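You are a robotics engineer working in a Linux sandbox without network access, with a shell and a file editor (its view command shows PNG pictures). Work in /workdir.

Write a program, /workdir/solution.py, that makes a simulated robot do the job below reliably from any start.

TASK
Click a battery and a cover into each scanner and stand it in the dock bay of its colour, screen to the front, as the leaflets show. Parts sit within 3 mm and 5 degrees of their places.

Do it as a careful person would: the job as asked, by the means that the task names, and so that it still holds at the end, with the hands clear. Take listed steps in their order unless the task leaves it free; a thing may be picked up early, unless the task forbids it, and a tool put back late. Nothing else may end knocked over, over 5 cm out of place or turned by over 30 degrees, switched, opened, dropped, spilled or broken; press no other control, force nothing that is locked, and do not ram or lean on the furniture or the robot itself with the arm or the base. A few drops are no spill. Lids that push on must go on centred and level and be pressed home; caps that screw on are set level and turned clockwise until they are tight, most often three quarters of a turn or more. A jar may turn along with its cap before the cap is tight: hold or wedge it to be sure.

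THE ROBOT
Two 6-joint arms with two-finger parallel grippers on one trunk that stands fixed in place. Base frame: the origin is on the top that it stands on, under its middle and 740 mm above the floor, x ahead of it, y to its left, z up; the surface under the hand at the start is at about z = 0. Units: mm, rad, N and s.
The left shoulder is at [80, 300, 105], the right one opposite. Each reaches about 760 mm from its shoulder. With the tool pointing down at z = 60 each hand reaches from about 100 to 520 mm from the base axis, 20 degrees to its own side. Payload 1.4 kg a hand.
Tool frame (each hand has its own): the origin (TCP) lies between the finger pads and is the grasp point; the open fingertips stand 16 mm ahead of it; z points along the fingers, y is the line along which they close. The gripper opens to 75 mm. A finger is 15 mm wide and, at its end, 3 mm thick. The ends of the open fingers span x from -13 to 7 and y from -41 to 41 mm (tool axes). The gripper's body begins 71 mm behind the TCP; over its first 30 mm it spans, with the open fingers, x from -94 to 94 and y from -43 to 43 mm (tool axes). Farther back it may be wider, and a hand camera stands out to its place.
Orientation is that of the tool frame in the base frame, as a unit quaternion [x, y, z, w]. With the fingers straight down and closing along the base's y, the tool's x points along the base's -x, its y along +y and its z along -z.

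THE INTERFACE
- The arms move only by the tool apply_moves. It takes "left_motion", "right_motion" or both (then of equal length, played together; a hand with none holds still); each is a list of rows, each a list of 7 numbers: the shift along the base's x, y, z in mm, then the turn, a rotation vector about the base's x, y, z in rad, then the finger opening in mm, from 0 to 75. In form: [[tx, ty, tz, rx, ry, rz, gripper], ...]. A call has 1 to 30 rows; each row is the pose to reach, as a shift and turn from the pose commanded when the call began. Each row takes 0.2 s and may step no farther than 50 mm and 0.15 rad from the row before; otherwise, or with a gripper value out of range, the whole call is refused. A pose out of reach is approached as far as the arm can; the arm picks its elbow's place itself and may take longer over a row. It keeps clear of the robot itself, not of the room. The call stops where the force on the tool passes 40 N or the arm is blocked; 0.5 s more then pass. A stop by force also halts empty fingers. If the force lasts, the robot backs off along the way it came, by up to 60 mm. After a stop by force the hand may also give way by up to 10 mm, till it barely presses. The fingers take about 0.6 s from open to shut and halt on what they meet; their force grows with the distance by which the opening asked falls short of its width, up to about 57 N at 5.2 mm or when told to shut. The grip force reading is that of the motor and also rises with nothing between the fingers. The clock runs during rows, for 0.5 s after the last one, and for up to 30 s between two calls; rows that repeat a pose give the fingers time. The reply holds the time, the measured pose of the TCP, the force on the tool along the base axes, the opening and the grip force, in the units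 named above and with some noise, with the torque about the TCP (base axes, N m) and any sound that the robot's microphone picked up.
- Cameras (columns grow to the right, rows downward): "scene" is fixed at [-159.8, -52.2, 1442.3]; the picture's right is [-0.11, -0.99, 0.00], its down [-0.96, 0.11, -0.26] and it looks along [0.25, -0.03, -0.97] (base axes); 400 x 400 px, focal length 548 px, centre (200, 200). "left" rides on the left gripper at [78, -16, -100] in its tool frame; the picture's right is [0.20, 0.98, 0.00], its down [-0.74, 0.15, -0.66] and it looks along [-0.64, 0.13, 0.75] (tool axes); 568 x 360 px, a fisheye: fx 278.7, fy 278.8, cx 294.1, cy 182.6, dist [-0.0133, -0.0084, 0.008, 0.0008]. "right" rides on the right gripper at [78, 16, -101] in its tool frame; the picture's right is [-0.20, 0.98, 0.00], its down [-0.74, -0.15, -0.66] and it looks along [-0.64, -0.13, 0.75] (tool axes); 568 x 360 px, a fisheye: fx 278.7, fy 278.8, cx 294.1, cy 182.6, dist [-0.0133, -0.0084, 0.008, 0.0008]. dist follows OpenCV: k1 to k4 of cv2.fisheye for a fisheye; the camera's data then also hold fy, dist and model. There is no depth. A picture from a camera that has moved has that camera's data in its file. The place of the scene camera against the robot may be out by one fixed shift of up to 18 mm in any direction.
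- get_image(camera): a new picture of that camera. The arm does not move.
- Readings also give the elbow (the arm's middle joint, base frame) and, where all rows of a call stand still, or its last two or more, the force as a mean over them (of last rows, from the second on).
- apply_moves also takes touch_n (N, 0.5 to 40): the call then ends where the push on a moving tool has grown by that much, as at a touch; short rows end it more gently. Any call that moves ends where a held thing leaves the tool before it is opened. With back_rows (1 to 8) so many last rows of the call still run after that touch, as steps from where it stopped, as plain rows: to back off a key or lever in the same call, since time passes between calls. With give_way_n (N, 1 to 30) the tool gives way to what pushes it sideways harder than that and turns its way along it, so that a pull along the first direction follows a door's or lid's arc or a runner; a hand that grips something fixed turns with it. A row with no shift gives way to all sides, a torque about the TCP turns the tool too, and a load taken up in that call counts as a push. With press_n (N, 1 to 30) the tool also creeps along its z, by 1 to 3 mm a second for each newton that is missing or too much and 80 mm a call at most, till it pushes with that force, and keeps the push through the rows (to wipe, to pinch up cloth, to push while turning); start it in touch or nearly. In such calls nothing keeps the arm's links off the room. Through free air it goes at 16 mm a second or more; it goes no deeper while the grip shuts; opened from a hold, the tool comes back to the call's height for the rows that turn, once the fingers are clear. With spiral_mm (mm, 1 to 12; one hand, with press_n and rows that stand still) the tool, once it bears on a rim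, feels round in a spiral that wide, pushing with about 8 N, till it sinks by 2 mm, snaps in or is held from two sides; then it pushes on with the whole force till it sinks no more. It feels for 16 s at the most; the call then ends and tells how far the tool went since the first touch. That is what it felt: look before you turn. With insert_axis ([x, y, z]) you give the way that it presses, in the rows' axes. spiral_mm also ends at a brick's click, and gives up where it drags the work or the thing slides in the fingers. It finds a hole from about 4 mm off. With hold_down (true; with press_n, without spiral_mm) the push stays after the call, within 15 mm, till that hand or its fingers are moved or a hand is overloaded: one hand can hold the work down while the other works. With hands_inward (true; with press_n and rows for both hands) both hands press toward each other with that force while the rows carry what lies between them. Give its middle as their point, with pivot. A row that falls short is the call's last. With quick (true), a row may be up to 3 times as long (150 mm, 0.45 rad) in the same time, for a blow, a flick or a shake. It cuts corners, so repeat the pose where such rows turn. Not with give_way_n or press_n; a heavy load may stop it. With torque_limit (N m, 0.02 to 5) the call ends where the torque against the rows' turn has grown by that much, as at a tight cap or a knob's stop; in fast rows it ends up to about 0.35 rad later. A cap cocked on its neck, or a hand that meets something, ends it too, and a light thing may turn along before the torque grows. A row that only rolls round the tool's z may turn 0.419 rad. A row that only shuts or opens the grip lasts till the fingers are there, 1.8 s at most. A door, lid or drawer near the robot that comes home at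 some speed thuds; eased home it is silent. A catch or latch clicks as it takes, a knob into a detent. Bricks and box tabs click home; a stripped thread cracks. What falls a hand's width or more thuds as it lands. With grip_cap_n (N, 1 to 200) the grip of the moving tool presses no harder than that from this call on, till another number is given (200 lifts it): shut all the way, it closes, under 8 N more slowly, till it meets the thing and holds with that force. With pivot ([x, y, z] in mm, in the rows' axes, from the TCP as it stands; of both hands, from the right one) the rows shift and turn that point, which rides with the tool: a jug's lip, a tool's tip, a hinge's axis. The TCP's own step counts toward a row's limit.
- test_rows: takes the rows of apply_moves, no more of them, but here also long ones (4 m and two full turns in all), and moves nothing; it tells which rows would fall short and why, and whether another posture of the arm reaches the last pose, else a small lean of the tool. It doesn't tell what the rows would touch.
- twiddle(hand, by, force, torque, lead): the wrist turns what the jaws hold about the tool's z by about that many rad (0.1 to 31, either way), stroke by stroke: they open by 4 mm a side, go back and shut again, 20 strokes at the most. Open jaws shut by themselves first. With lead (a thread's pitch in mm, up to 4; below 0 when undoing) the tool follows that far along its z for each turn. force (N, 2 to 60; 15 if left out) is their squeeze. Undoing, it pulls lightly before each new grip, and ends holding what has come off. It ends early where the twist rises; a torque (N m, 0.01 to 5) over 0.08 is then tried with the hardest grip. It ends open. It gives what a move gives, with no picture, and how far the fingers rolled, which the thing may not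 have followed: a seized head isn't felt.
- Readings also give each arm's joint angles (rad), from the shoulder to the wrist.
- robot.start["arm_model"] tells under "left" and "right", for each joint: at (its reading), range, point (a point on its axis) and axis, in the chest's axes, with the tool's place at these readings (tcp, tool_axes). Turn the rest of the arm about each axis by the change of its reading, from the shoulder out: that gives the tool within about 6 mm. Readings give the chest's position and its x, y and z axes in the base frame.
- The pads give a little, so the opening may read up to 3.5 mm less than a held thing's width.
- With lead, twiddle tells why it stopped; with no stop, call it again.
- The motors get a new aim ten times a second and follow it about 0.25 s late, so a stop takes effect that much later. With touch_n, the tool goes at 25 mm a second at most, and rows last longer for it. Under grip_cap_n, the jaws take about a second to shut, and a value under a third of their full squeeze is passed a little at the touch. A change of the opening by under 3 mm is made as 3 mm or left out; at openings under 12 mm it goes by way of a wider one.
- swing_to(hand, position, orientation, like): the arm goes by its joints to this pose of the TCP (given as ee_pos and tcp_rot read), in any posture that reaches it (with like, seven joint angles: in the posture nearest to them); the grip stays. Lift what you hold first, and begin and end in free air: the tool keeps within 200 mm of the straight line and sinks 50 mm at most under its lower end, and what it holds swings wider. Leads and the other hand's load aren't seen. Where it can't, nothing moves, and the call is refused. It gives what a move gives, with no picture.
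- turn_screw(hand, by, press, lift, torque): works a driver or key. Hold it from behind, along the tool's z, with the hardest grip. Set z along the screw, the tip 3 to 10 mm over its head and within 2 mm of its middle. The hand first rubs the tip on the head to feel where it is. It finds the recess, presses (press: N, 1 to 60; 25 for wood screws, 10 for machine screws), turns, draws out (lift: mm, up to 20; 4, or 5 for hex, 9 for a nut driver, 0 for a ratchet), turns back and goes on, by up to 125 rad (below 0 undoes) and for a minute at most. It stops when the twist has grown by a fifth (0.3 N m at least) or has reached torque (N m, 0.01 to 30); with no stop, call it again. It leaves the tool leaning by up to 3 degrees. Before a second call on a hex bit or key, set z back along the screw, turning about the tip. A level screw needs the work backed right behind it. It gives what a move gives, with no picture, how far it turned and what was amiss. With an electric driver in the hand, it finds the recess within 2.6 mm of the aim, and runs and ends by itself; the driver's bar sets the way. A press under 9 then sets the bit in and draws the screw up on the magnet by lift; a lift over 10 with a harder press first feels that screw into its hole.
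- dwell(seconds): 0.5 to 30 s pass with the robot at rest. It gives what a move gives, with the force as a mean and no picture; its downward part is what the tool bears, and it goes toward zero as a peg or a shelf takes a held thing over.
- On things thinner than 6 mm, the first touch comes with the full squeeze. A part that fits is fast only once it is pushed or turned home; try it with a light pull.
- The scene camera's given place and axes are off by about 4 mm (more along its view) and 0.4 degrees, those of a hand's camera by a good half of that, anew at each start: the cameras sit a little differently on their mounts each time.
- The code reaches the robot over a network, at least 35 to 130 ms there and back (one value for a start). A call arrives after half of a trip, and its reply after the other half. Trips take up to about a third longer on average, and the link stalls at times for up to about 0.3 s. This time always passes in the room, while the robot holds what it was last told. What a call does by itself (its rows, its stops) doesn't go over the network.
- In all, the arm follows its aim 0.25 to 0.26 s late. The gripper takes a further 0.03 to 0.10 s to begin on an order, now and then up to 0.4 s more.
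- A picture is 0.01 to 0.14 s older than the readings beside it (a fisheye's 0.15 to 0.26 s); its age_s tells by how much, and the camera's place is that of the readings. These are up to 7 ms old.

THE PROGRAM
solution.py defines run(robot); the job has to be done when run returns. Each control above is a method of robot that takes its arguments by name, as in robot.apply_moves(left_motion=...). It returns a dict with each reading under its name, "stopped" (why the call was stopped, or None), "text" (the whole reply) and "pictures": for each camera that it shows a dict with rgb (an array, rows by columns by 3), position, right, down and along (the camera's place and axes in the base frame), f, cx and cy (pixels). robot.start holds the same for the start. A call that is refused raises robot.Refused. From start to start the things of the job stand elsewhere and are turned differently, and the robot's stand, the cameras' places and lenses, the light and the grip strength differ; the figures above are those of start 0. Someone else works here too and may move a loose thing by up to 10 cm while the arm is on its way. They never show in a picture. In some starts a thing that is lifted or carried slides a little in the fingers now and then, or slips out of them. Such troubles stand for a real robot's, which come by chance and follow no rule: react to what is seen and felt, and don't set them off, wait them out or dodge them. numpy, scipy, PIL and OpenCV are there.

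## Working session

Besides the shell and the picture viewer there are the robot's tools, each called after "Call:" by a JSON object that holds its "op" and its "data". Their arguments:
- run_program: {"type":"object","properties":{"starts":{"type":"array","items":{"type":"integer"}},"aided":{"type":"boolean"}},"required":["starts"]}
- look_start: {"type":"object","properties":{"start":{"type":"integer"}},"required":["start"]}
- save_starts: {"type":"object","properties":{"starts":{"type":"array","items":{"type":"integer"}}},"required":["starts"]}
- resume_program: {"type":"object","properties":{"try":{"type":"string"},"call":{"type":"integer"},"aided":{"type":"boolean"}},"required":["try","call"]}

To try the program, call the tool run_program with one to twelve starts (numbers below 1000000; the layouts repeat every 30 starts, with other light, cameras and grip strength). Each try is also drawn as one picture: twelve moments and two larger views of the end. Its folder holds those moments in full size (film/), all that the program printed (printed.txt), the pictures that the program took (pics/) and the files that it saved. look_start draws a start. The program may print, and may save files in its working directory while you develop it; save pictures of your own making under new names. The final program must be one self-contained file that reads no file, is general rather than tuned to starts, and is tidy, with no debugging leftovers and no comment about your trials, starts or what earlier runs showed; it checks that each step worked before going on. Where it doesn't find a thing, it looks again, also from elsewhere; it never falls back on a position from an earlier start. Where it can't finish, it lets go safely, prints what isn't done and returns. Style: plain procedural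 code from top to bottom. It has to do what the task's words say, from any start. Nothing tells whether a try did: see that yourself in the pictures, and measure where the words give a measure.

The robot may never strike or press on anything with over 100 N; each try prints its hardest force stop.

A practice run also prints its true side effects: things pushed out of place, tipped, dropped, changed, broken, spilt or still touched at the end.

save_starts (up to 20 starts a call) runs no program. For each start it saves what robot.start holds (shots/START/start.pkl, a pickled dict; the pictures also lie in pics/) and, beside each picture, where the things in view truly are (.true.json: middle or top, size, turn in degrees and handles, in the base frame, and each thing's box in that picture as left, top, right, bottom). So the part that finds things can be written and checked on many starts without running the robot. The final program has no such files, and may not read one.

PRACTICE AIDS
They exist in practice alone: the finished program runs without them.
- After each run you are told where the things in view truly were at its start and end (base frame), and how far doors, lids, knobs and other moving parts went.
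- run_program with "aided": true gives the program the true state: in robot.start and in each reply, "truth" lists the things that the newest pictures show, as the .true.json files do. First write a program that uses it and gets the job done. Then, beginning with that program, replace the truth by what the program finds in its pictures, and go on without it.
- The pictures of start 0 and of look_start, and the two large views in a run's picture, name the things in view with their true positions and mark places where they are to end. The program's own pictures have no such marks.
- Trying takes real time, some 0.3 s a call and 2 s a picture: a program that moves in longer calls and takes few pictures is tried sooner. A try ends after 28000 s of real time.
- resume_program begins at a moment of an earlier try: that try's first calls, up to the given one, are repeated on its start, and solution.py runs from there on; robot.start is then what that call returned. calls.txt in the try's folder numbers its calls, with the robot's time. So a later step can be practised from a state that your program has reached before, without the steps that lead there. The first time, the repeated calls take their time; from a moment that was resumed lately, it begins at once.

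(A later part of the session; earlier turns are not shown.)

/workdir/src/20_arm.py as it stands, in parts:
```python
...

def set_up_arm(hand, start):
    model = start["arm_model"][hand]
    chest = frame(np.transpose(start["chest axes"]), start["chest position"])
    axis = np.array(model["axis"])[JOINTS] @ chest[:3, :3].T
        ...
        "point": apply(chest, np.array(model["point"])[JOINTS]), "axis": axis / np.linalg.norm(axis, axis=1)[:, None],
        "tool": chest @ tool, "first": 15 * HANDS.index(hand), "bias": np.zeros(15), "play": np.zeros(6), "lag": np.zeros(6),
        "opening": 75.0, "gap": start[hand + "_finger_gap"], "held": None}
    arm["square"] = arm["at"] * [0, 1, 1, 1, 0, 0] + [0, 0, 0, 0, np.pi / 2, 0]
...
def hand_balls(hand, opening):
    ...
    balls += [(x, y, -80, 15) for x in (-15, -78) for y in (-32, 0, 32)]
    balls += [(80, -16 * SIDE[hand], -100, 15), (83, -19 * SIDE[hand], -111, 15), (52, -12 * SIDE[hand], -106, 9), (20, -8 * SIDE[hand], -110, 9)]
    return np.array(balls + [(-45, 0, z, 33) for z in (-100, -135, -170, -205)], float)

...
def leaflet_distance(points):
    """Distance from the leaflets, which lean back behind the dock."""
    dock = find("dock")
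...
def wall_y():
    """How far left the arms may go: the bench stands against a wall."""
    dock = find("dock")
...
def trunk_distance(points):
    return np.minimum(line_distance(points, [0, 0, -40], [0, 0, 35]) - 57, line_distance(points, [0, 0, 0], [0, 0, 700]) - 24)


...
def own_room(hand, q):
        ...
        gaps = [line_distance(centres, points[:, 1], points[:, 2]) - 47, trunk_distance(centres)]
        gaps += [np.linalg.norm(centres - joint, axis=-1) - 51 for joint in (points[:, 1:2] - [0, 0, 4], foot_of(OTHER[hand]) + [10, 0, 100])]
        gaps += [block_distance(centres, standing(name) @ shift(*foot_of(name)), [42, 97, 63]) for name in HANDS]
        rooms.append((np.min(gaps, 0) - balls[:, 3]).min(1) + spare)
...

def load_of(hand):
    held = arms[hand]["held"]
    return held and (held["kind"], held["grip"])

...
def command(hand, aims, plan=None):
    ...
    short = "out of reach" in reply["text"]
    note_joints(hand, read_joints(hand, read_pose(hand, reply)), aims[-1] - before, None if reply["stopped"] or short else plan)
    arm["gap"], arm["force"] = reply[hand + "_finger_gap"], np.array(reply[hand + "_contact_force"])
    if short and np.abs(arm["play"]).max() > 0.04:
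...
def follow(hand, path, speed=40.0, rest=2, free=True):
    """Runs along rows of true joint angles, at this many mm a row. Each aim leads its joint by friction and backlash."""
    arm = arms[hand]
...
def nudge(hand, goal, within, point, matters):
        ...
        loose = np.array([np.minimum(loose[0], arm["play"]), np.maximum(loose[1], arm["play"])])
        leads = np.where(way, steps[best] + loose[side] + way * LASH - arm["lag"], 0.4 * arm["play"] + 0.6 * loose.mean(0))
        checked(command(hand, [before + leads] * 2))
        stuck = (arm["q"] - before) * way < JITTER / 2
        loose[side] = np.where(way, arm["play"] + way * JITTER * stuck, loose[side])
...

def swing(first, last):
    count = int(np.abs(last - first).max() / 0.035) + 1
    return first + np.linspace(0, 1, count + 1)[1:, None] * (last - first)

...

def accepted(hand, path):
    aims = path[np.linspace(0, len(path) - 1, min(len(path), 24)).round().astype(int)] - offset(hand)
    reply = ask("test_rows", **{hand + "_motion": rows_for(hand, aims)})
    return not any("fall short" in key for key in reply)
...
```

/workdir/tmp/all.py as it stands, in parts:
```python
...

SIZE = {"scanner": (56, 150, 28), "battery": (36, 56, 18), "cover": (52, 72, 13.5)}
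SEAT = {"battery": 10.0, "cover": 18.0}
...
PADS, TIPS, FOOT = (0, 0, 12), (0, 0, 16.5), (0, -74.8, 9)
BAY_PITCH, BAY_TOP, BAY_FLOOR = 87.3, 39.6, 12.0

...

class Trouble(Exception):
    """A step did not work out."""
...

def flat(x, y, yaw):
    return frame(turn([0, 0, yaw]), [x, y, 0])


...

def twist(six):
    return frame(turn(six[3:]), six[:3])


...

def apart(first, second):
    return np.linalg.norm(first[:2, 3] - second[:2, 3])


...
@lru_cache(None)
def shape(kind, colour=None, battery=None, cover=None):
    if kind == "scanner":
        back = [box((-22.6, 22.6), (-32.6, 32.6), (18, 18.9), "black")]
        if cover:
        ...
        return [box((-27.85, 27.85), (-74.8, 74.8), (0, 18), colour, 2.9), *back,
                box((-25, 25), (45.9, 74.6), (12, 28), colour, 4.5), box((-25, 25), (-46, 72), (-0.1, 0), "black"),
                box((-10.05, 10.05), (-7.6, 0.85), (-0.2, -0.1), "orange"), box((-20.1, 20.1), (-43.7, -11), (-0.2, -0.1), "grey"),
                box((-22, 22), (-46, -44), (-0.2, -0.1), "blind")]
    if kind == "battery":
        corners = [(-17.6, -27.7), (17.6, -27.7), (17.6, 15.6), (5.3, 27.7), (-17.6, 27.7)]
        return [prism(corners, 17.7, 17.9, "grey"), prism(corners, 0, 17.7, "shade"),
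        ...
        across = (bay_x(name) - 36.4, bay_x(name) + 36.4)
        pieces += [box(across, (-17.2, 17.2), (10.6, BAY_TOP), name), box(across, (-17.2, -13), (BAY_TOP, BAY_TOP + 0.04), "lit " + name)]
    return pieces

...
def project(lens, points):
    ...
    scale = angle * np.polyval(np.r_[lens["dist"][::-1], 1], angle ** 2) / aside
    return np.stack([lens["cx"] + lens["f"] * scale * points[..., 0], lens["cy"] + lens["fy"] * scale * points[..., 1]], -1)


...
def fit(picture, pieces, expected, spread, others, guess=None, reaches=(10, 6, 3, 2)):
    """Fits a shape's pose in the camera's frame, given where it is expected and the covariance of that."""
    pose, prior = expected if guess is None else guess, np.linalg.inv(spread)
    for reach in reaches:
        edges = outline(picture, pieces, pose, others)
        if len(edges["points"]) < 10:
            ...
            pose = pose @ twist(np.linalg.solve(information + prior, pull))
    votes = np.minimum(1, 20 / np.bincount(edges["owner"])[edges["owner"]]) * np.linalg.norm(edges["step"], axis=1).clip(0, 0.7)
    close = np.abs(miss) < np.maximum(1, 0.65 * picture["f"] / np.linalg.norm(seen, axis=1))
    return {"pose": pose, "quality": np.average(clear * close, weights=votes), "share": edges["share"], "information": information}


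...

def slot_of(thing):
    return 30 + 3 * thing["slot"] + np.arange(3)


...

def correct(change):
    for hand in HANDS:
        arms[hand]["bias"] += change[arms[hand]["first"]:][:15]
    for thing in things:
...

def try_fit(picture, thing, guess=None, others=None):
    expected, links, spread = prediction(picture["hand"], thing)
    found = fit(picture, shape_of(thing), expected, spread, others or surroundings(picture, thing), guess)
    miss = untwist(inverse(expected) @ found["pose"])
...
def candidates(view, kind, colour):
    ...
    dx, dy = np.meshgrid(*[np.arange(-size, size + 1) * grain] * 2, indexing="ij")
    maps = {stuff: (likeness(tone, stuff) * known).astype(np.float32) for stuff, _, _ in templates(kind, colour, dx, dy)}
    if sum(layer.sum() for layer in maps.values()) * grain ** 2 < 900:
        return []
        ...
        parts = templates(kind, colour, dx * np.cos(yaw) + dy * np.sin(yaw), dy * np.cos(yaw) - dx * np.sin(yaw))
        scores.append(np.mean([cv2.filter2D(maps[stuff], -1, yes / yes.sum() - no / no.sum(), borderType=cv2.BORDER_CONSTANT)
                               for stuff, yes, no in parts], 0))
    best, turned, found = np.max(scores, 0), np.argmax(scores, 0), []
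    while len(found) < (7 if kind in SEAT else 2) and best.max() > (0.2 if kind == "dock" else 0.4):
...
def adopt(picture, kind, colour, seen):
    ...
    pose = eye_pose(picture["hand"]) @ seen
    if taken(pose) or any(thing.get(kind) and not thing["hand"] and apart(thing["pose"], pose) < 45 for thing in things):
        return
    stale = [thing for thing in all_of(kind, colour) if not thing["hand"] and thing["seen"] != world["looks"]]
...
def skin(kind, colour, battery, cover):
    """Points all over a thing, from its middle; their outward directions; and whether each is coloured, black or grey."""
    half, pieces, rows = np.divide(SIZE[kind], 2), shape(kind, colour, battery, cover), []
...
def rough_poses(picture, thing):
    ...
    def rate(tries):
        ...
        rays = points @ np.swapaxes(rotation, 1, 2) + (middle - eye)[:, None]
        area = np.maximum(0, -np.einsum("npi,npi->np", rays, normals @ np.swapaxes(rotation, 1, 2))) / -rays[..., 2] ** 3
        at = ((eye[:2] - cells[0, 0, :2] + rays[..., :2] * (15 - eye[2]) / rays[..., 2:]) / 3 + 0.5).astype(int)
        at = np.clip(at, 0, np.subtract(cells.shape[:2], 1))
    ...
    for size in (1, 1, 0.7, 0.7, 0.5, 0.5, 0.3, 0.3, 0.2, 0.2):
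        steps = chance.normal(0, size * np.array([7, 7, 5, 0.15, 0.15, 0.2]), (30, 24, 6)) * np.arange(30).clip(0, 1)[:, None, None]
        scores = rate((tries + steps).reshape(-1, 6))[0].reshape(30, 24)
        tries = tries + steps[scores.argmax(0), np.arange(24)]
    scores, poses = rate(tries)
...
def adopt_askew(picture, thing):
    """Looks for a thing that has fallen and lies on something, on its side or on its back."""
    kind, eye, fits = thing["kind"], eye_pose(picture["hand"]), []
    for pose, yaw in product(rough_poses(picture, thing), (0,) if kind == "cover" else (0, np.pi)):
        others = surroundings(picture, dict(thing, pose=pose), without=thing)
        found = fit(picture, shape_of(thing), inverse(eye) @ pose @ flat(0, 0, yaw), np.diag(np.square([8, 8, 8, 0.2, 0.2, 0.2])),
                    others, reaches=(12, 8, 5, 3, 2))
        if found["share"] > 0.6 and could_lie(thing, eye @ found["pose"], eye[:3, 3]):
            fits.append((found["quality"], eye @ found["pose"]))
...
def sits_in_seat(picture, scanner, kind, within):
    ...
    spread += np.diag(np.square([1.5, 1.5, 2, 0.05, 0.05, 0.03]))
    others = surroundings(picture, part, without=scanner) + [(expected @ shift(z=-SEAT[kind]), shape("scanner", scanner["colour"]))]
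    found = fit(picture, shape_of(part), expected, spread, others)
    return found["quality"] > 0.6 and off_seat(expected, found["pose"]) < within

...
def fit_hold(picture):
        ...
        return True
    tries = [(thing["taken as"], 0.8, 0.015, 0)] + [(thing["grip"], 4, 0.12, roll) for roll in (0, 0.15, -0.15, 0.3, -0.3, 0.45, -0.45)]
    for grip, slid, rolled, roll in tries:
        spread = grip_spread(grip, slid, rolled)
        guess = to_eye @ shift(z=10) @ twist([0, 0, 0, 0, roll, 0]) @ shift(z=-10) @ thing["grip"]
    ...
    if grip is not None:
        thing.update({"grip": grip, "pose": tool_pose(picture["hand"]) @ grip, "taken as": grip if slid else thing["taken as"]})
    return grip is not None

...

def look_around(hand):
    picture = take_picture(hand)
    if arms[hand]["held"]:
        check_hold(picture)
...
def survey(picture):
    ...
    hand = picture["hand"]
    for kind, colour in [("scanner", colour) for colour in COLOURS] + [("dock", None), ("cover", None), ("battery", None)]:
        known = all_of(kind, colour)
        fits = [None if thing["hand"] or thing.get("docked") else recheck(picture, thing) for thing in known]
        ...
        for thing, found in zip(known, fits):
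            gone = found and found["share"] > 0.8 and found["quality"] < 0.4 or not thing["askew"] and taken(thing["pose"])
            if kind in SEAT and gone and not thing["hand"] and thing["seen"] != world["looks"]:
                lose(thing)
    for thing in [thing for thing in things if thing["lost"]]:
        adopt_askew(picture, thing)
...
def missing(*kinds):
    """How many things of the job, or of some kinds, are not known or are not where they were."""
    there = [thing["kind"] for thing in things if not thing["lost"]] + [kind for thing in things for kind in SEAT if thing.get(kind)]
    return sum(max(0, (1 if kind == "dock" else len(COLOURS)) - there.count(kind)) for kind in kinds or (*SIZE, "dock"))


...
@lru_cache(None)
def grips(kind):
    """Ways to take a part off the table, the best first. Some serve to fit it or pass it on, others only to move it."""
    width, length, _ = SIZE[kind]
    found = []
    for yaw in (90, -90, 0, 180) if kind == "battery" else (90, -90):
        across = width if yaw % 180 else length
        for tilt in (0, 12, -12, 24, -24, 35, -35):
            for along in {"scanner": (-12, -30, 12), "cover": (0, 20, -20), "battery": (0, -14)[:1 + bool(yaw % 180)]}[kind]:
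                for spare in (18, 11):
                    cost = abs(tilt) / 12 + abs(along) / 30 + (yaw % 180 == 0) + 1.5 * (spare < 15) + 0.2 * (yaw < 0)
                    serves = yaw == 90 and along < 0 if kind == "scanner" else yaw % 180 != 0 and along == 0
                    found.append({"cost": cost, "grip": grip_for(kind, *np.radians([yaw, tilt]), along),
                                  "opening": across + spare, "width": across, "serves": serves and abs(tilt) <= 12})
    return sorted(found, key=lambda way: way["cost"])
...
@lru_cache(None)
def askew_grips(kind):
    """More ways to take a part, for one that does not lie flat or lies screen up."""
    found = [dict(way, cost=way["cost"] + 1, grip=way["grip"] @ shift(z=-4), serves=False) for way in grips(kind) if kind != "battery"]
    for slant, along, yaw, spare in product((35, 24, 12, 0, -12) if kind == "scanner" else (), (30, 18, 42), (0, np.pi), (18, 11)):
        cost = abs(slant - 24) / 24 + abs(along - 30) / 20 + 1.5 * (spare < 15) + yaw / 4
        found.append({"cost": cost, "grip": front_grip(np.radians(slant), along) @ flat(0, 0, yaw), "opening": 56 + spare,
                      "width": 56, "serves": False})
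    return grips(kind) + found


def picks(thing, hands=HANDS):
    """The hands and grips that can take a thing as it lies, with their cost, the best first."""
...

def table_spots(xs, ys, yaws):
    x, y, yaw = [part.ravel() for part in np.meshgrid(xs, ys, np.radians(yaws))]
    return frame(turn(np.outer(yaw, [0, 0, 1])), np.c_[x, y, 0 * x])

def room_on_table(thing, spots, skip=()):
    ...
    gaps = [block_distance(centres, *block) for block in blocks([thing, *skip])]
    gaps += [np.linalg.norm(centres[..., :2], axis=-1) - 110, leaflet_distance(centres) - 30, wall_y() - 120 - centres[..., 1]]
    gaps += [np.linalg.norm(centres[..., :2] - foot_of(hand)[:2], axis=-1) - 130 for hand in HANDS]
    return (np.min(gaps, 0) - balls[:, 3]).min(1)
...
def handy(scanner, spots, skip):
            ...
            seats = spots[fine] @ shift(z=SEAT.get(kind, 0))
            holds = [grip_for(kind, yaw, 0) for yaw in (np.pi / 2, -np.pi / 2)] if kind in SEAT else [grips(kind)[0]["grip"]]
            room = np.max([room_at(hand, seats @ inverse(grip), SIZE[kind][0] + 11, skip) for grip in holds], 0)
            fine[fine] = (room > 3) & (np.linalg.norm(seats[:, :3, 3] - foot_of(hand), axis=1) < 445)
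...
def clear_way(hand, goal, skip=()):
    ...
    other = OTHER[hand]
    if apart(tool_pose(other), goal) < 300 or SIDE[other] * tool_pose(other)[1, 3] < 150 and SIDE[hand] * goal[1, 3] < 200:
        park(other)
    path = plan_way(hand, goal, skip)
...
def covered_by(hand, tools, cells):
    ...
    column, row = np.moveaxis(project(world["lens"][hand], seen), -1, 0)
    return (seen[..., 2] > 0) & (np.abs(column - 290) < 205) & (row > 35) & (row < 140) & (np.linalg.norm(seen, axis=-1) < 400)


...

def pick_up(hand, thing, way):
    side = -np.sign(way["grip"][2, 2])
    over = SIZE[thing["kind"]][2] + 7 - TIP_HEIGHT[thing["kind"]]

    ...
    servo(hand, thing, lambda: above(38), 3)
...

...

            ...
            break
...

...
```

```bash
cd /workdir && cat > tmp/e1.py <<'EOF'
exec(open('/workdir/ed.py').read())
s=open(H).read(); i=s.index('SIZE = {'); j=s.index('class Trouble')
open(H,'w').write(s[:i]+'''# The parts: width, length and height; how high a part's seat lies in the scanner, and the rim above that seat.
SIZE = {"scanner": (56, 150, 28), "battery": (36, 56, 18), "cover": (52, 72, 13.5)}
SEAT = {"battery": 10.0, "cover": 18.0}
RIM = {"battery": 9.0, "cover": 3.0}
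SEAT_TURNS = {"battery": (0,), "cover": (0, np.pi)}
FOOT = (0, -74.8, 9)  # the middle of a scanner's lower end
WEIGHT = 2.3  # of a whole scanner
PRESS = 26  # the push for a click
BAY_PITCH, BAY_TOP, BAY_FLOOR = 87.3, 39.6, 12.0
PAINT = {"table": (170, 160, 135), "red": (150, 50, 48), "yellow": (165, 135, 35), "green": (50, 120, 70),
         "blue": (55, 90, 165), "black": (58, 58, 62), "grey": (165, 165, 168), "shade": (130, 130, 130),
         "print": (105, 105, 108), "orange": (200, 120, 50), "finger": (60, 60, 65), "blind": (60, 60, 65)}
PAINT.update({"lit " + name: np.multiply(PAINT[name], 1.5) for name in COLOURS})

# The hands: points in the tool frame, and how high over a part's underside the fingertips stay when they take it.
PADS, TIPS = (0, 0, 12), (0, 0, 16.5)
TIP_HEIGHT = {"scanner": 4.0, "battery": 12.5, "cover": 3.0}

# The arms.
JOINTS = [0, 1, 3, 4, 5, 6]  # the readings that belong to real joints
PLAY = np.array([0.006, 0.014, 0.014, 0.012, 0.011, 0.011])  # how far an aim has to lead to overcome friction
LASH = np.full(6, 0.002)  # how far a link lags behind its motor
STIFFNESS = np.array([80, 80, 80, 10, 10, 10]) * 1000.0
JITTER = 0.002  # how far a joint jumps when it breaks loose
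MISREAD = np.radians([0.7, 0.7, 0.9, 2.2, 2.2, 3.0])  # spread of the readings' lasting errors
SLOP = np.radians([0.18, 0.15, 0.2, 0.25, 0.25, 0.2])  # spread of the errors that change with the posture

# What is known. world["spread"] is the covariance of 15 errors for each arm and of x, y and yaw for each thing.
SLOTS = 40
arms = {}
things = []
world = {}


'''+s[j:])
sub(H,'''def twist(six):
''','''def twist(six):
    """The pose for a shift and a rotation vector."""
''')
sub(H,'''def flat(x, y, yaw):
''','''def flat(x, y, yaw):
    """A pose on the table."""
''')
sub(H,'''def apart(first, second):
''','''def apart(first, second):
    """How far two poses are apart, seen from above."""
''')
sub(A,'''def set_up_arm(hand, start):
''','''def set_up_arm(hand, start):
    """Notes an arm's joints and camera, and how uncertain its readings are."""
''')
sub(A,'''"bias": np.zeros(15), "play": np.zeros(6), "lag": np.zeros(6),
        "opening": 75.0, "gap": start[hand + "_finger_gap"], "held": None}''','''"bias": np.zeros(15), "play": np.zeros(6),
        "lag": np.zeros(6), "opening": 75.0, "gap": start[hand + "_finger_gap"], "held": None}''')
sub(A,'''    balls += [(80, -16 * SIDE[hand], -100, 15), (83, -19 * SIDE[hand], -111, 15), (52, -12 * SIDE[hand], -106, 9), (20, -8 * SIDE[hand], -110, 9)]
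''','''    camera = [(80, -16, -100, 15), (83, -19, -111, 15), (52, -12, -106, 9), (20, -8, -110, 9)]
    balls += [(x, y * SIDE[hand], z, r) for x, y, z, r in camera]
''')
sub(A,'''    return np.minimum(line_distance(points, [0, 0, -40], [0, 0, 35]) - 57, line_distance(points, [0, 0, 0], [0, 0, 700]) - 24)
''','''    foot = line_distance(points, [0, 0, -40], [0, 0, 35]) - 57
    return np.minimum(foot, line_distance(points, [0, 0, 0], [0, 0, 700]) - 24)
''')
sub(A,'''        gaps += [np.linalg.norm(centres - joint, axis=-1) - 51 for joint in (points[:, 1:2] - [0, 0, 4], foot_of(OTHER[hand]) + [10, 0, 100])]
''','''        shoulders = points[:, 1:2] - [0, 0, 4], foot_of(OTHER[hand]) + [10, 0, 100]
        gaps += [np.linalg.norm(centres - shoulder, axis=-1) - 51 for shoulder in shoulders]
''')
sub(A,'''    """Distance from the leaflets, which lean back behind the dock."""''','''    """Distance from the leaflets, which lean back behind the dock. Till the dock is found, a cautious guess."""''')
sub(A,'''    """How far left the arms may go: the bench stands against a wall."""''','''    """How far left the arms may go, as the bench stands against a wall. Till the dock is found, a cautious guess."""''')
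sub(A,'''    note_joints(hand, read_joints(hand, read_pose(hand, reply)), aims[-1] - before, None if reply["stopped"] or short else plan)
''','''    plan = None if reply["stopped"] or short else plan
    note_joints(hand, read_joints(hand, read_pose(hand, reply)), aims[-1] - before, plan)
''')
sub(A,'''"""Runs along rows of true joint angles, at this many mm a row. Each aim leads its joint by friction and backlash."""''','''"""Runs along rows of true joint angles, so many mm a row. Each aim leads its joint by friction and backlash."""''')
sub(A,'''        leads = np.where(way, steps[best] + loose[side] + way * LASH - arm["lag"], 0.4 * arm["play"] + 0.6 * loose.mean(0))
        checked(command(hand, [before + leads] * 2))
''','''        moving = steps[best] + loose[side] + way * LASH - arm["lag"]
        resting = 0.4 * arm["play"] + 0.6 * loose.mean(0)
        checked(command(hand, [before + np.where(way, moving, resting)] * 2))
''')
sub(A,'''def swing(first, last):
''','''def swing(first, last):
    """Rows that take all joints evenly from one posture to another."""
''')
sub(A,'''def accepted(hand, path):
''','''def accepted(hand, path):
    """Whether the robot says that it can follow a path."""
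''')
sub(A,'''def load_of(hand):
''','''def load_of(hand):
    """The kind and the pose in the tool frame of what a hand holds, or None."""
''')
sub(C,'''def shape(kind, colour=None, battery=None, cover=None):
''','''def shape(kind, colour=None, battery=None, cover=None):
    """The convex pieces of a thing. Those that are "blind" hide what lies behind them, but are not fitted."""
''')
sub(C,'''                box((-25, 25), (45.9, 74.6), (12, 28), colour, 4.5), box((-25, 25), (-46, 72), (-0.1, 0), "black"),
                box((-10.05, 10.05), (-7.6, 0.85), (-0.2, -0.1), "orange"), box((-20.1, 20.1), (-43.7, -11), (-0.2, -0.1), "grey"),
''','''                box((-25, 25), (45.9, 74.6), (12, 28), colour, 4.5),
                box((-25, 25), (-46, 72), (-0.1, 0), "black"),
                box((-10.05, 10.05), (-7.6, 0.85), (-0.2, -0.1), "orange"),
                box((-20.1, 20.1), (-43.7, -11), (-0.2, -0.1), "grey"),
''')
sub(C,'''        pieces += [box(across, (-17.2, 17.2), (10.6, BAY_TOP), name), box(across, (-17.2, -13), (BAY_TOP, BAY_TOP + 0.04), "lit " + name)]
''','''        pieces.append(box(across, (-17.2, 17.2), (10.6, BAY_TOP), name))
        pieces.append(box(across, (-17.2, -13), (BAY_TOP, BAY_TOP + 0.04), "lit " + name))
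''')
sub(C,'''    return np.stack([lens["cx"] + lens["f"] * scale * points[..., 0], lens["cy"] + lens["fy"] * scale * points[..., 1]], -1)
''','''    return points[..., :2] * scale[..., None] * [lens["f"], lens["fy"]] + [lens["cx"], lens["cy"]]
''')
sub(C,'''    votes = np.minimum(1, 20 / np.bincount(edges["owner"])[edges["owner"]]) * np.linalg.norm(edges["step"], axis=1).clip(0, 0.7)
''','''    votes = np.minimum(1, 20 / np.bincount(edges["owner"])[edges["owner"]])
    votes = votes * np.linalg.norm(edges["step"], axis=1).clip(0, 0.7)
''')
sub(C,'''    return {"pose": pose, "quality": np.average(clear * close, weights=votes), "share": edges["share"], "information": information}
''','''    quality = np.average(clear * close, weights=votes)
    return {"pose": pose, "quality": quality, "share": edges["share"], "information": information}
''')
sub(C,'''    """Fits a shape's pose in the camera's frame, given where it is expected and the covariance of that."""''','''    """Fits a shape's pose in the camera's frame, given where it is expected and the covariance of that.

    The result's share tells how much of the outline is in view, and its quality how much of that lies on edges.
    """''')
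sub(L,'''def slot_of(thing):
''','''def slot_of(thing):
    """The rows of a thing's place in the covariance."""
''')
sub(L,'''def correct(change):
''','''def correct(change):
    """Adds a change to all that is estimated."""
''')
sub(L,'''def try_fit(picture, thing, guess=None, others=None):
''','''def try_fit(picture, thing, guess=None, others=None):
    """Fits a thing, and tells how surprising the result is."""
''')
sub(L,'''    maps = {stuff: (likeness(tone, stuff) * known).astype(np.float32) for stuff, _, _ in templates(kind, colour, dx, dy)}
''','''    maps = {stuff: np.float32(likeness(tone, stuff) * known) for stuff, _, _ in templates(kind, colour, dx, dy)}
''')
sub(L,'''        scores.append(np.mean([cv2.filter2D(maps[stuff], -1, yes / yes.sum() - no / no.sum(), borderType=cv2.BORDER_CONSTANT)
                               for stuff, yes, no in parts], 0))
''','''        pairs = [(maps[stuff], yes / yes.sum() - no / no.sum()) for stuff, yes, no in parts]
        scores.append(np.mean([cv2.filter2D(layer, -1, mask, borderType=cv2.BORDER_CONSTANT) for layer, mask in pairs], 0))
'''.replace('scores.append(np.mean([cv2.filter2D(layer, -1, mask, borderType=cv2.BORDER_CONSTANT) for layer, mask in pairs], 0))','matches = [cv2.filter2D(layer, -1, mask, borderType=cv2.BORDER_CONSTANT) for layer, mask in pairs]\n        scores.append(np.mean(matches, 0))'))
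sub(L,'''    if taken(pose) or any(thing.get(kind) and not thing["hand"] and apart(thing["pose"], pose) < 45 for thing in things):
''','''    fitted = any(thing.get(kind) and not thing["hand"] and apart(thing["pose"], pose) < 45 for thing in things)
    if fitted or taken(pose):
''')
sub(L,'''"""Points all over a thing, from its middle; their outward directions; and whether each is coloured, black or grey."""''','''"""Points all over a thing, from its middle; their normals; and whether each is coloured, black or grey."""''')
sub(L,'''        area = np.maximum(0, -np.einsum("npi,npi->np", rays, normals @ np.swapaxes(rotation, 1, 2))) / -rays[..., 2] ** 3
''','''        facing = -np.einsum("npi,npi->np", rays, normals @ np.swapaxes(rotation, 1, 2))
        area = np.maximum(0, facing) / -rays[..., 2] ** 3
''')
sub(L,'''        steps = chance.normal(0, size * np.array([7, 7, 5, 0.15, 0.15, 0.2]), (30, 24, 6)) * np.arange(30).clip(0, 1)[:, None, None]
''','''        steps = chance.normal(0, size * np.array([7, 7, 5, 0.15, 0.15, 0.2]), (30, 24, 6))
        steps[0] = 0
''')
sub(L,'''    kind, eye, fits = thing["kind"], eye_pose(picture["hand"]), []
''','''    kind, eye, fits = thing["kind"], eye_pose(picture["hand"]), []
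    spread = np.diag(np.square([8, 8, 8, 0.2, 0.2, 0.2]))
''')
sub(L,'''        found = fit(picture, shape_of(thing), inverse(eye) @ pose @ flat(0, 0, yaw), np.diag(np.square([8, 8, 8, 0.2, 0.2, 0.2])),
                    others, reaches=(12, 8, 5, 3, 2))
''','''        expected = inverse(eye) @ pose @ flat(0, 0, yaw)
        found = fit(picture, shape_of(thing), expected, spread, others, reaches=(12, 8, 5, 3, 2))
''')
sub(L,'''    others = surroundings(picture, part, without=scanner) + [(expected @ shift(z=-SEAT[kind]), shape("scanner", scanner["colour"]))]
    found = fit(picture, shape_of(part), expected, spread, others)
''','''    bare = expected @ shift(z=-SEAT[kind]), shape("scanner", scanner["colour"])
    found = fit(picture, shape_of(part), expected, spread, surroundings(picture, part, without=scanner) + [bare])
''')
sub(L,'''    tries = [(thing["taken as"], 0.8, 0.015, 0)] + [(thing["grip"], 4, 0.12, roll) for roll in (0, 0.15, -0.15, 0.3, -0.3, 0.45, -0.45)]
''','''    tries = [(thing["taken as"], 0.8, 0.015, 0)]
    tries += [(thing["grip"], 4, 0.12, roll) for roll in (0, 0.15, -0.15, 0.3, -0.3, 0.45, -0.45)]
''')
sub(L,'''        thing.update({"grip": grip, "pose": tool_pose(picture["hand"]) @ grip, "taken as": grip if slid else thing["taken as"]})
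''','''        thing.update(grip=grip, pose=tool_pose(picture["hand"]) @ grip)
    if slid:
        thing["taken as"] = grip
''')
sub(L,'''    for kind, colour in [("scanner", colour) for colour in COLOURS] + [("dock", None), ("cover", None), ("battery", None)]:
''','''    for kind, colour in [*product(["scanner"], COLOURS), ("dock", None), ("cover", None), ("battery", None)]:
''')
sub(L,'''            gone = found and found["share"] > 0.8 and found["quality"] < 0.4 or not thing["askew"] and taken(thing["pose"])
            if kind in SEAT and gone and not thing["hand"] and thing["seen"] != world["looks"]:
                lose(thing)
''','''            if kind in SEAT and not thing["hand"] and thing["seen"] != world["looks"]:
                empty = found and found["share"] > 0.8 and found["quality"] < 0.4
                if empty or not thing["askew"] and taken(thing["pose"]):
                    lose(thing)
''')
sub(L,'''    there = [thing["kind"] for thing in things if not thing["lost"]] + [kind for thing in things for kind in SEAT if thing.get(kind)]
''','''    there = [thing["kind"] for thing in things if not thing["lost"]]
    there += [kind for thing in things for kind in SEAT if thing.get(kind)]
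''')
sub(L,'''def look_around(hand):
''','''def look_around(hand):
    """Takes a picture, and takes in all that it shows."""
''')
setdef(P,'grips','''def grips(kind):
    """Ways to take a part off the table, the best first. Some serve to fit it or pass it on, others only to move it."""
    width, length, _ = SIZE[kind]
    found = []
    for yaw in (90, -90, 0, 180) if kind == "battery" else (90, -90):
        across = width if yaw % 180 else length
        places = {"scanner": (-12, -30, 12), "cover": (0, 20, -20), "battery": (0, -14) if yaw % 180 else (0,)}[kind]
        for tilt, along, spare in product((0, 12, -12, 24, -24, 35, -35), places, (18, 11)):
            cost = abs(tilt) / 12 + abs(along) / 30 + (yaw % 180 == 0) + 1.5 * (spare < 15) + 0.2 * (yaw < 0)
            serves = yaw == 90 and along < 0 if kind == "scanner" else yaw % 180 != 0 and along == 0
            found.append({"cost": cost, "grip": grip_for(kind, *np.radians([yaw, tilt]), along),
                          "opening": across + spare, "width": across, "serves": serves and abs(tilt) <= 12})
    return sorted(found, key=lambda way: way["cost"])''')
setdef(P,'askew_grips','''def askew_grips(kind):
    """More ways to take a part, for one that does not lie flat or lies screen up."""
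    found, width = list(grips(kind)), SIZE[kind][0]
    if kind != "battery":
        found += [dict(way, cost=way["cost"] + 1, grip=way["grip"] @ shift(z=-4), serves=False) for way in grips(kind)]
    if kind == "scanner":
        for slant, along, yaw, spare in product((35, 24, 12, 0, -12), (30, 18, 42), (0, np.pi), (18, 11)):
            cost = abs(slant - 24) / 24 + abs(along - 30) / 20 + 1.5 * (spare < 15) + yaw / 4
            found.append({"cost": cost, "grip": front_grip(np.radians(slant), along) @ flat(0, 0, yaw),
                          "opening": width + spare, "width": width, "serves": False})
    return found''')
sub(P,'''    gaps += [np.linalg.norm(centres[..., :2], axis=-1) - 110, leaflet_distance(centres) - 30, wall_y() - 120 - centres[..., 1]]
''','''    gaps += [leaflet_distance(centres) - 30, wall_y() - 120 - centres[..., 1]]
    gaps += [np.linalg.norm(centres[..., :2], axis=-1) - 110]
''')
sub(P,'''            holds = [grip_for(kind, yaw, 0) for yaw in (np.pi / 2, -np.pi / 2)] if kind in SEAT else [grips(kind)[0]["grip"]]
''','''            holds = [grips(kind)[0]["grip"]] + [grip_for(kind, -np.pi / 2, 0)] * (kind in SEAT)
''')
sub(P,'''def table_spots(xs, ys, yaws):
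''','''def table_spots(xs, ys, yaws):
    """Poses on the table on a grid of places and of turns in degrees."""
''')
sub(X,'''    if apart(tool_pose(other), goal) < 300 or SIDE[other] * tool_pose(other)[1, 3] < 150 and SIDE[hand] * goal[1, 3] < 200:
''','''    both_in_middle = SIDE[other] * tool_pose(other)[1, 3] < 150 and SIDE[hand] * goal[1, 3] < 200
    if both_in_middle or apart(tool_pose(other), goal) < 300:
''')
sub(X,'''    return (seen[..., 2] > 0) & (np.abs(column - 290) < 205) & (row > 35) & (row < 140) & (np.linalg.norm(seen, axis=-1) < 400)
''','''    near = (seen[..., 2] > 0) & (np.linalg.norm(seen, axis=-1) < 400)
    return near & (np.abs(column - 290) < 205) & (row > 35) & (row < 140)
''')
sub(X,'''def pick_up(hand, thing, way):
''','''def pick_up(hand, thing, way):
    """Takes a thing with one of its grips and lifts it. Till that has worked, the pose counts as a snag."""
''')
sub(X,'''    if room_at(hand, above(0), way["opening"], [thing])[0] < 1 or not accepted(hand, straight(hand, above(35), above(-2))):
''','''    roomy = room_at(hand, above(0), way["opening"], [thing])[0] >= 1
    if not roomy or not accepted(hand, straight(hand, above(35), above(-2))):
''')
sub(X,'''def put_down(hand, spot):
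''','''def put_down(hand, spot):
    """Lays what a hand holds on a spot of the table, and sees that it lies there."""
''')
sub(X,'''    spots = spots[(room_on_table(thing, spots) > 20) & (joint_room(hand, joints_for(hand, spots @ inverse(thing["grip"]))) > 0.15)]
''','''    spots = spots[room_on_table(thing, spots) > 20]
    spots = spots[joint_room(hand, joints_for(hand, spots @ inverse(thing["grip"]))) > 0.15]
''')
sub(X,'''    start = tools[(np.minimum(room, 40) + 99 * fine - [distance(tool, tool_pose(hand)) / 20 for tool in tools]).argmax()]
    go_to(hand, start)
    for depth in range(8, 140, 8):
        if slide(hand, shift(z=-depth) @ start, 4.0, free=False)["stopped"] or tool_pose(hand)[2, 3] > max(start[2, 3] - depth + 12, 0):
            break
        if tool_pose(hand)[2, 3] < 20:
            break
''','''    away = np.array([distance(tool, tool_pose(hand)) for tool in tools])
    start = tools[(np.minimum(room, 40) + 99 * fine - away / 20).argmax()]
    go_to(hand, start)
    for depth in range(8, 140, 8):
        stopped = slide(hand, shift(z=-depth) @ start, 4.0, free=False)["stopped"]
        if stopped or not 20 <= tool_pose(hand)[2, 3] <= start[2, 3] - depth + 12:
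            break
''')
sub(X,'''    middle, back = apply(thing["pose"], [[0, 0, SIZE[thing["kind"]][2] / 2]])[0], inverse(thing["pose"])
    top = middle + [0, 0, 200 - min(entry(piece, apply(back, [middle + [0, 0, 200]])[0], -back[None, :3, 2])[0] for piece in shape_of(thing))]
    leans = [pointing([0, 0, 0], yaw, tilt) for tilt in (0, 0.3, -0.3, 0.6, -0.6) for yaw in np.radians(range(-135, 181, 45))]
    tools = shift(*top) @ np.array(leans) @ shift(*np.negative(TIPS))
''','''    back = inverse(thing["pose"])
    over = apply(thing["pose"], [[0, 0, SIZE[thing["kind"]][2] / 2]]) + [0, 0, 200]
    drop = min(entry(piece, apply(back, over)[0], -back[None, :3, 2])[0] for piece in shape_of(thing))
    leans = product((0, 0.3, -0.3, 0.6, -0.6), np.radians(range(-135, 181, 45)))
    tools = np.array([pointing(over[0] - [0, 0, drop], yaw, tilt) for tilt, yaw in leans]) @ shift(*np.negative(TIPS))
''')
sub(X,'''    follow(hand, np.vstack([straight(hand, tool_pose(hand), low), straight(hand, low, shift(*steps[worth.argmax()]) @ low)]), 6.0, free=False)
''','''    legs = straight(hand, tool_pose(hand), low), straight(hand, low, shift(*steps[worth.argmax()]) @ low)
    follow(hand, np.vstack(legs), 6.0, free=False)
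''')
sub(X,'''        if world["clicks"] > clicks or not part["hand"] or not press(hand, scanner, lambda: above(0), PRESS, rim) or not part["hand"]:
            break
''','''        stuck = world["clicks"] == clicks and part["hand"] and press(hand, scanner, lambda: above(0), PRESS, rim)
        if not stuck or not part["hand"]:
            break
''')
sub(X,'''    So it is first rocked forward, which brings its foot to the back wall, and the joints shed the weight that they bore.
''','''    So it is first rocked forward, which brings its foot to the back wall, and the joints shed the weight they bore.
''')
sub(X,'''def lower_in_bay(hand, scanner, height, back, lean=0.0):
''','''def lower_in_bay(hand, scanner, height, back, lean=0.0):
    """Leads the held scanner toward a pose in its bay, and sees that it has gone down."""
''')
sub(X,'''def expect_in_bay(hand, scanner):
''','''def expect_in_bay(hand, scanner):
    """Sees that a scanner stands in its bay, or else notes it as lost."""
''')
sub(J,'''    aside = table_spots(range(170, 351, 30), range(-420, 421, 30), np.degrees(yaw_of(blocker["pose"])) + np.arange(-45, 46, 15))
''','''    yaws = np.degrees(yaw_of(blocker["pose"])) + np.arange(-45, 46, 15)
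    aside = table_spots(range(170, 351, 30), range(-420, 421, 30), yaws)
''')
sub(J,'''    ways = [(hand, way) for hand in HANDS for way in grips(kind) if way["serves"] and seat_turn(hand, way["grip"], scanner, kind) is not None]
''','''    ways = [(hand, way) for hand, way in product(HANDS, grips(kind))
            if way["serves"] and seat_turn(hand, way["grip"], scanner, kind) is not None]
''')
sub(J,'''    spots = table_spots(range(200, 351, 30), side * np.arange(60, 421, 30), np.degrees(yaw_of(scanner["pose"])) + np.arange(-75, 76, 15))
''','''    yaws = np.degrees(yaw_of(scanner["pose"])) + np.arange(-75, 76, 15)
    spots = table_spots(range(200, 351, 30), side * np.arange(60, 421, 30), yaws)
''')
sub(J,'''        if not from_front(scanner) and hand != docking_hand(scanner["colour"]) and along < 10 and scanner["grip"][0, 1] < -0.9:
''','''        from_behind = not from_front(scanner) and scanner["grip"][0, 1] < -0.9
        if from_behind and hand != docking_hand(scanner["colour"]) and along < 10:
''')
s=open(J).read(); i=s.index('def work():')
open(J,'w').write(s[:i]+'''def report():
    """Prints what is not done."""
    for colour in COLOURS:
        scanner = find("scanner", colour) or {}
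        steps = ["its %s is not clicked in" % kind for kind in SEAT if scanner.get(kind) != "home"]
        if not scanner.get("docked") or scanner["lean"] >= UPRIGHT:
            print("Not done, %s scanner: %s." % (colour, ", ".join(steps + ["it does not stand upright in its bay"])))
    if all(finished(colour) for colour in COLOURS):
        print("All four scanners stand in their bays.")


def work():
    """Does the scanners in the leaflet's order, looks them over, and clears the hands."""
    for colour in COLOURS:
        complete(colour)
    for colour in COLOURS:
        if finished(colour):
            attempt(inspect, find("scanner", colour))
        complete(colour)
    for step, hand in product((lay_aside, lay_aside, set_down, set_down), HANDS):
        if arms[hand]["held"]:
            attempt(step, hand)
    for hand in HANDS * 2:
        attempt(park, hand)
    report()


def run(robot):
    things.clear()
    world.update({"robot": robot, "lens": robot.start["pictures"], "spread": np.zeros((30 + 3 * SLOTS,) * 2),
                  "looks": 0, "clicks": 0, "troubles": 0, "snags": [], "missed": 0, "last seen": None})
    for hand in HANDS:
        set_up_arm(hand, robot.start)
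    work()
''')
sub(J,'scanner["lean"] < 0.03','scanner["lean"] < UPRIGHT')
sub(H,'''BAY_PITCH, BAY_TOP''','''UPRIGHT = 0.03  # how far a docked scanner may lean back
BAY_PITCH, BAY_TOP''')
EOF
python3 tmp/e1.py; awk 'length>120 {print FILENAME ":" FNR ":" $0}' src/*.py; python3 - <<'EOF'
exec(open('/workdir/off.py').read())
for k in SEAT: print(np.abs(grips(k)[0]['grip']-grip_for(k,np.pi/2,0)).max(), len(grips(k)), len(askew_grips(k)))
EOF
python3 tmp/sc6.py | head -3; cat tmp/reg.py | head -30
```

```text
0.0 84 84
0.0 84 168
0 [] [[38, 84], [7, 25], [7, 25], [7, 25]]
1 [] [[38, 84], [7, 25], [7, 25], [7, 25]]
2 [('c', [161, -327], 2, 4.1)] [[48, 98], [7, 25], [7, 25], [7, 25]]
"""regression of fit quality: true fits and decoys"""
exec(open('/workdir/off.py').read())
import os,re
if len(sys.argv)>2: exec(open(sys.argv[2]).read())
R={}
rng=np.random.default_rng(0)
for run_ in sys.argv[1].split(','):
    calls=sorted(int(f[:-4]) for f in os.listdir(f'/workdir/runs/{run_}/snap'))
    for c in calls[::3]:
        p=load_snap(run_,c); h=p['hand']
        held=arms[h]['held']
        if held:
            to_eye=inverse(arms[h]['mount'])
            f=fit(p,shape_of(held),to_eye@held['grip'],grip_spread(held['grip'],.8,.015),surroundings(p,held),None,(14,8,4,2))
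            R.setdefault('held '+held['kind'],[]).append((f['quality'],run_,c))
        for t in list(things):
            if t['hand'] or t.get('docked'): continue
            e,_,sp=prediction(h,t)
            if np.linalg.norm(e[:3,3])>(330 if t['kind']!='dock' else 400) or not in_picture(p,e[None,:3,3])[0]: continue
            f=try_fit(p,t)
            if f['share']<(.5 if t['kind']!='dock' else .1): continue
            R.setdefault(t['kind'],[]).append((f['quality'],run_,c))
            if t['kind'] in('battery','scanner') and rng.random()<(1 if t['kind']=='battery' else .3):
                keep=t['pose']; t['pose']=keep@flat(0,0,np.pi); S=world['spread'].copy(); loosen(t,40,.5,True)
                g=try_fit(p,t); R.setdefault('flip margin '+t['kind'],[]).append((f['quality']-g['quality'],run_,c))
                t['pose']=keep@flat(*rng.normal(0,40,2),rng.uniform(0,6)); g=try_fit(p,t)
                if g['share']>.5 and distance(g['pose'],f['pose'])>10: R.setdefault('decoy '+t['kind'],[]).append((g['quality'],run_,c))
                t['pose']=keep; world['spread']=S
for k,v in sorted(R.items()):
    q=np.array([x[0] for x in v]); v=sorted(v,reverse='decoy' in k)
```

```bash
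cd /workdir && ./dev.sh
```

```text
(no output)
```

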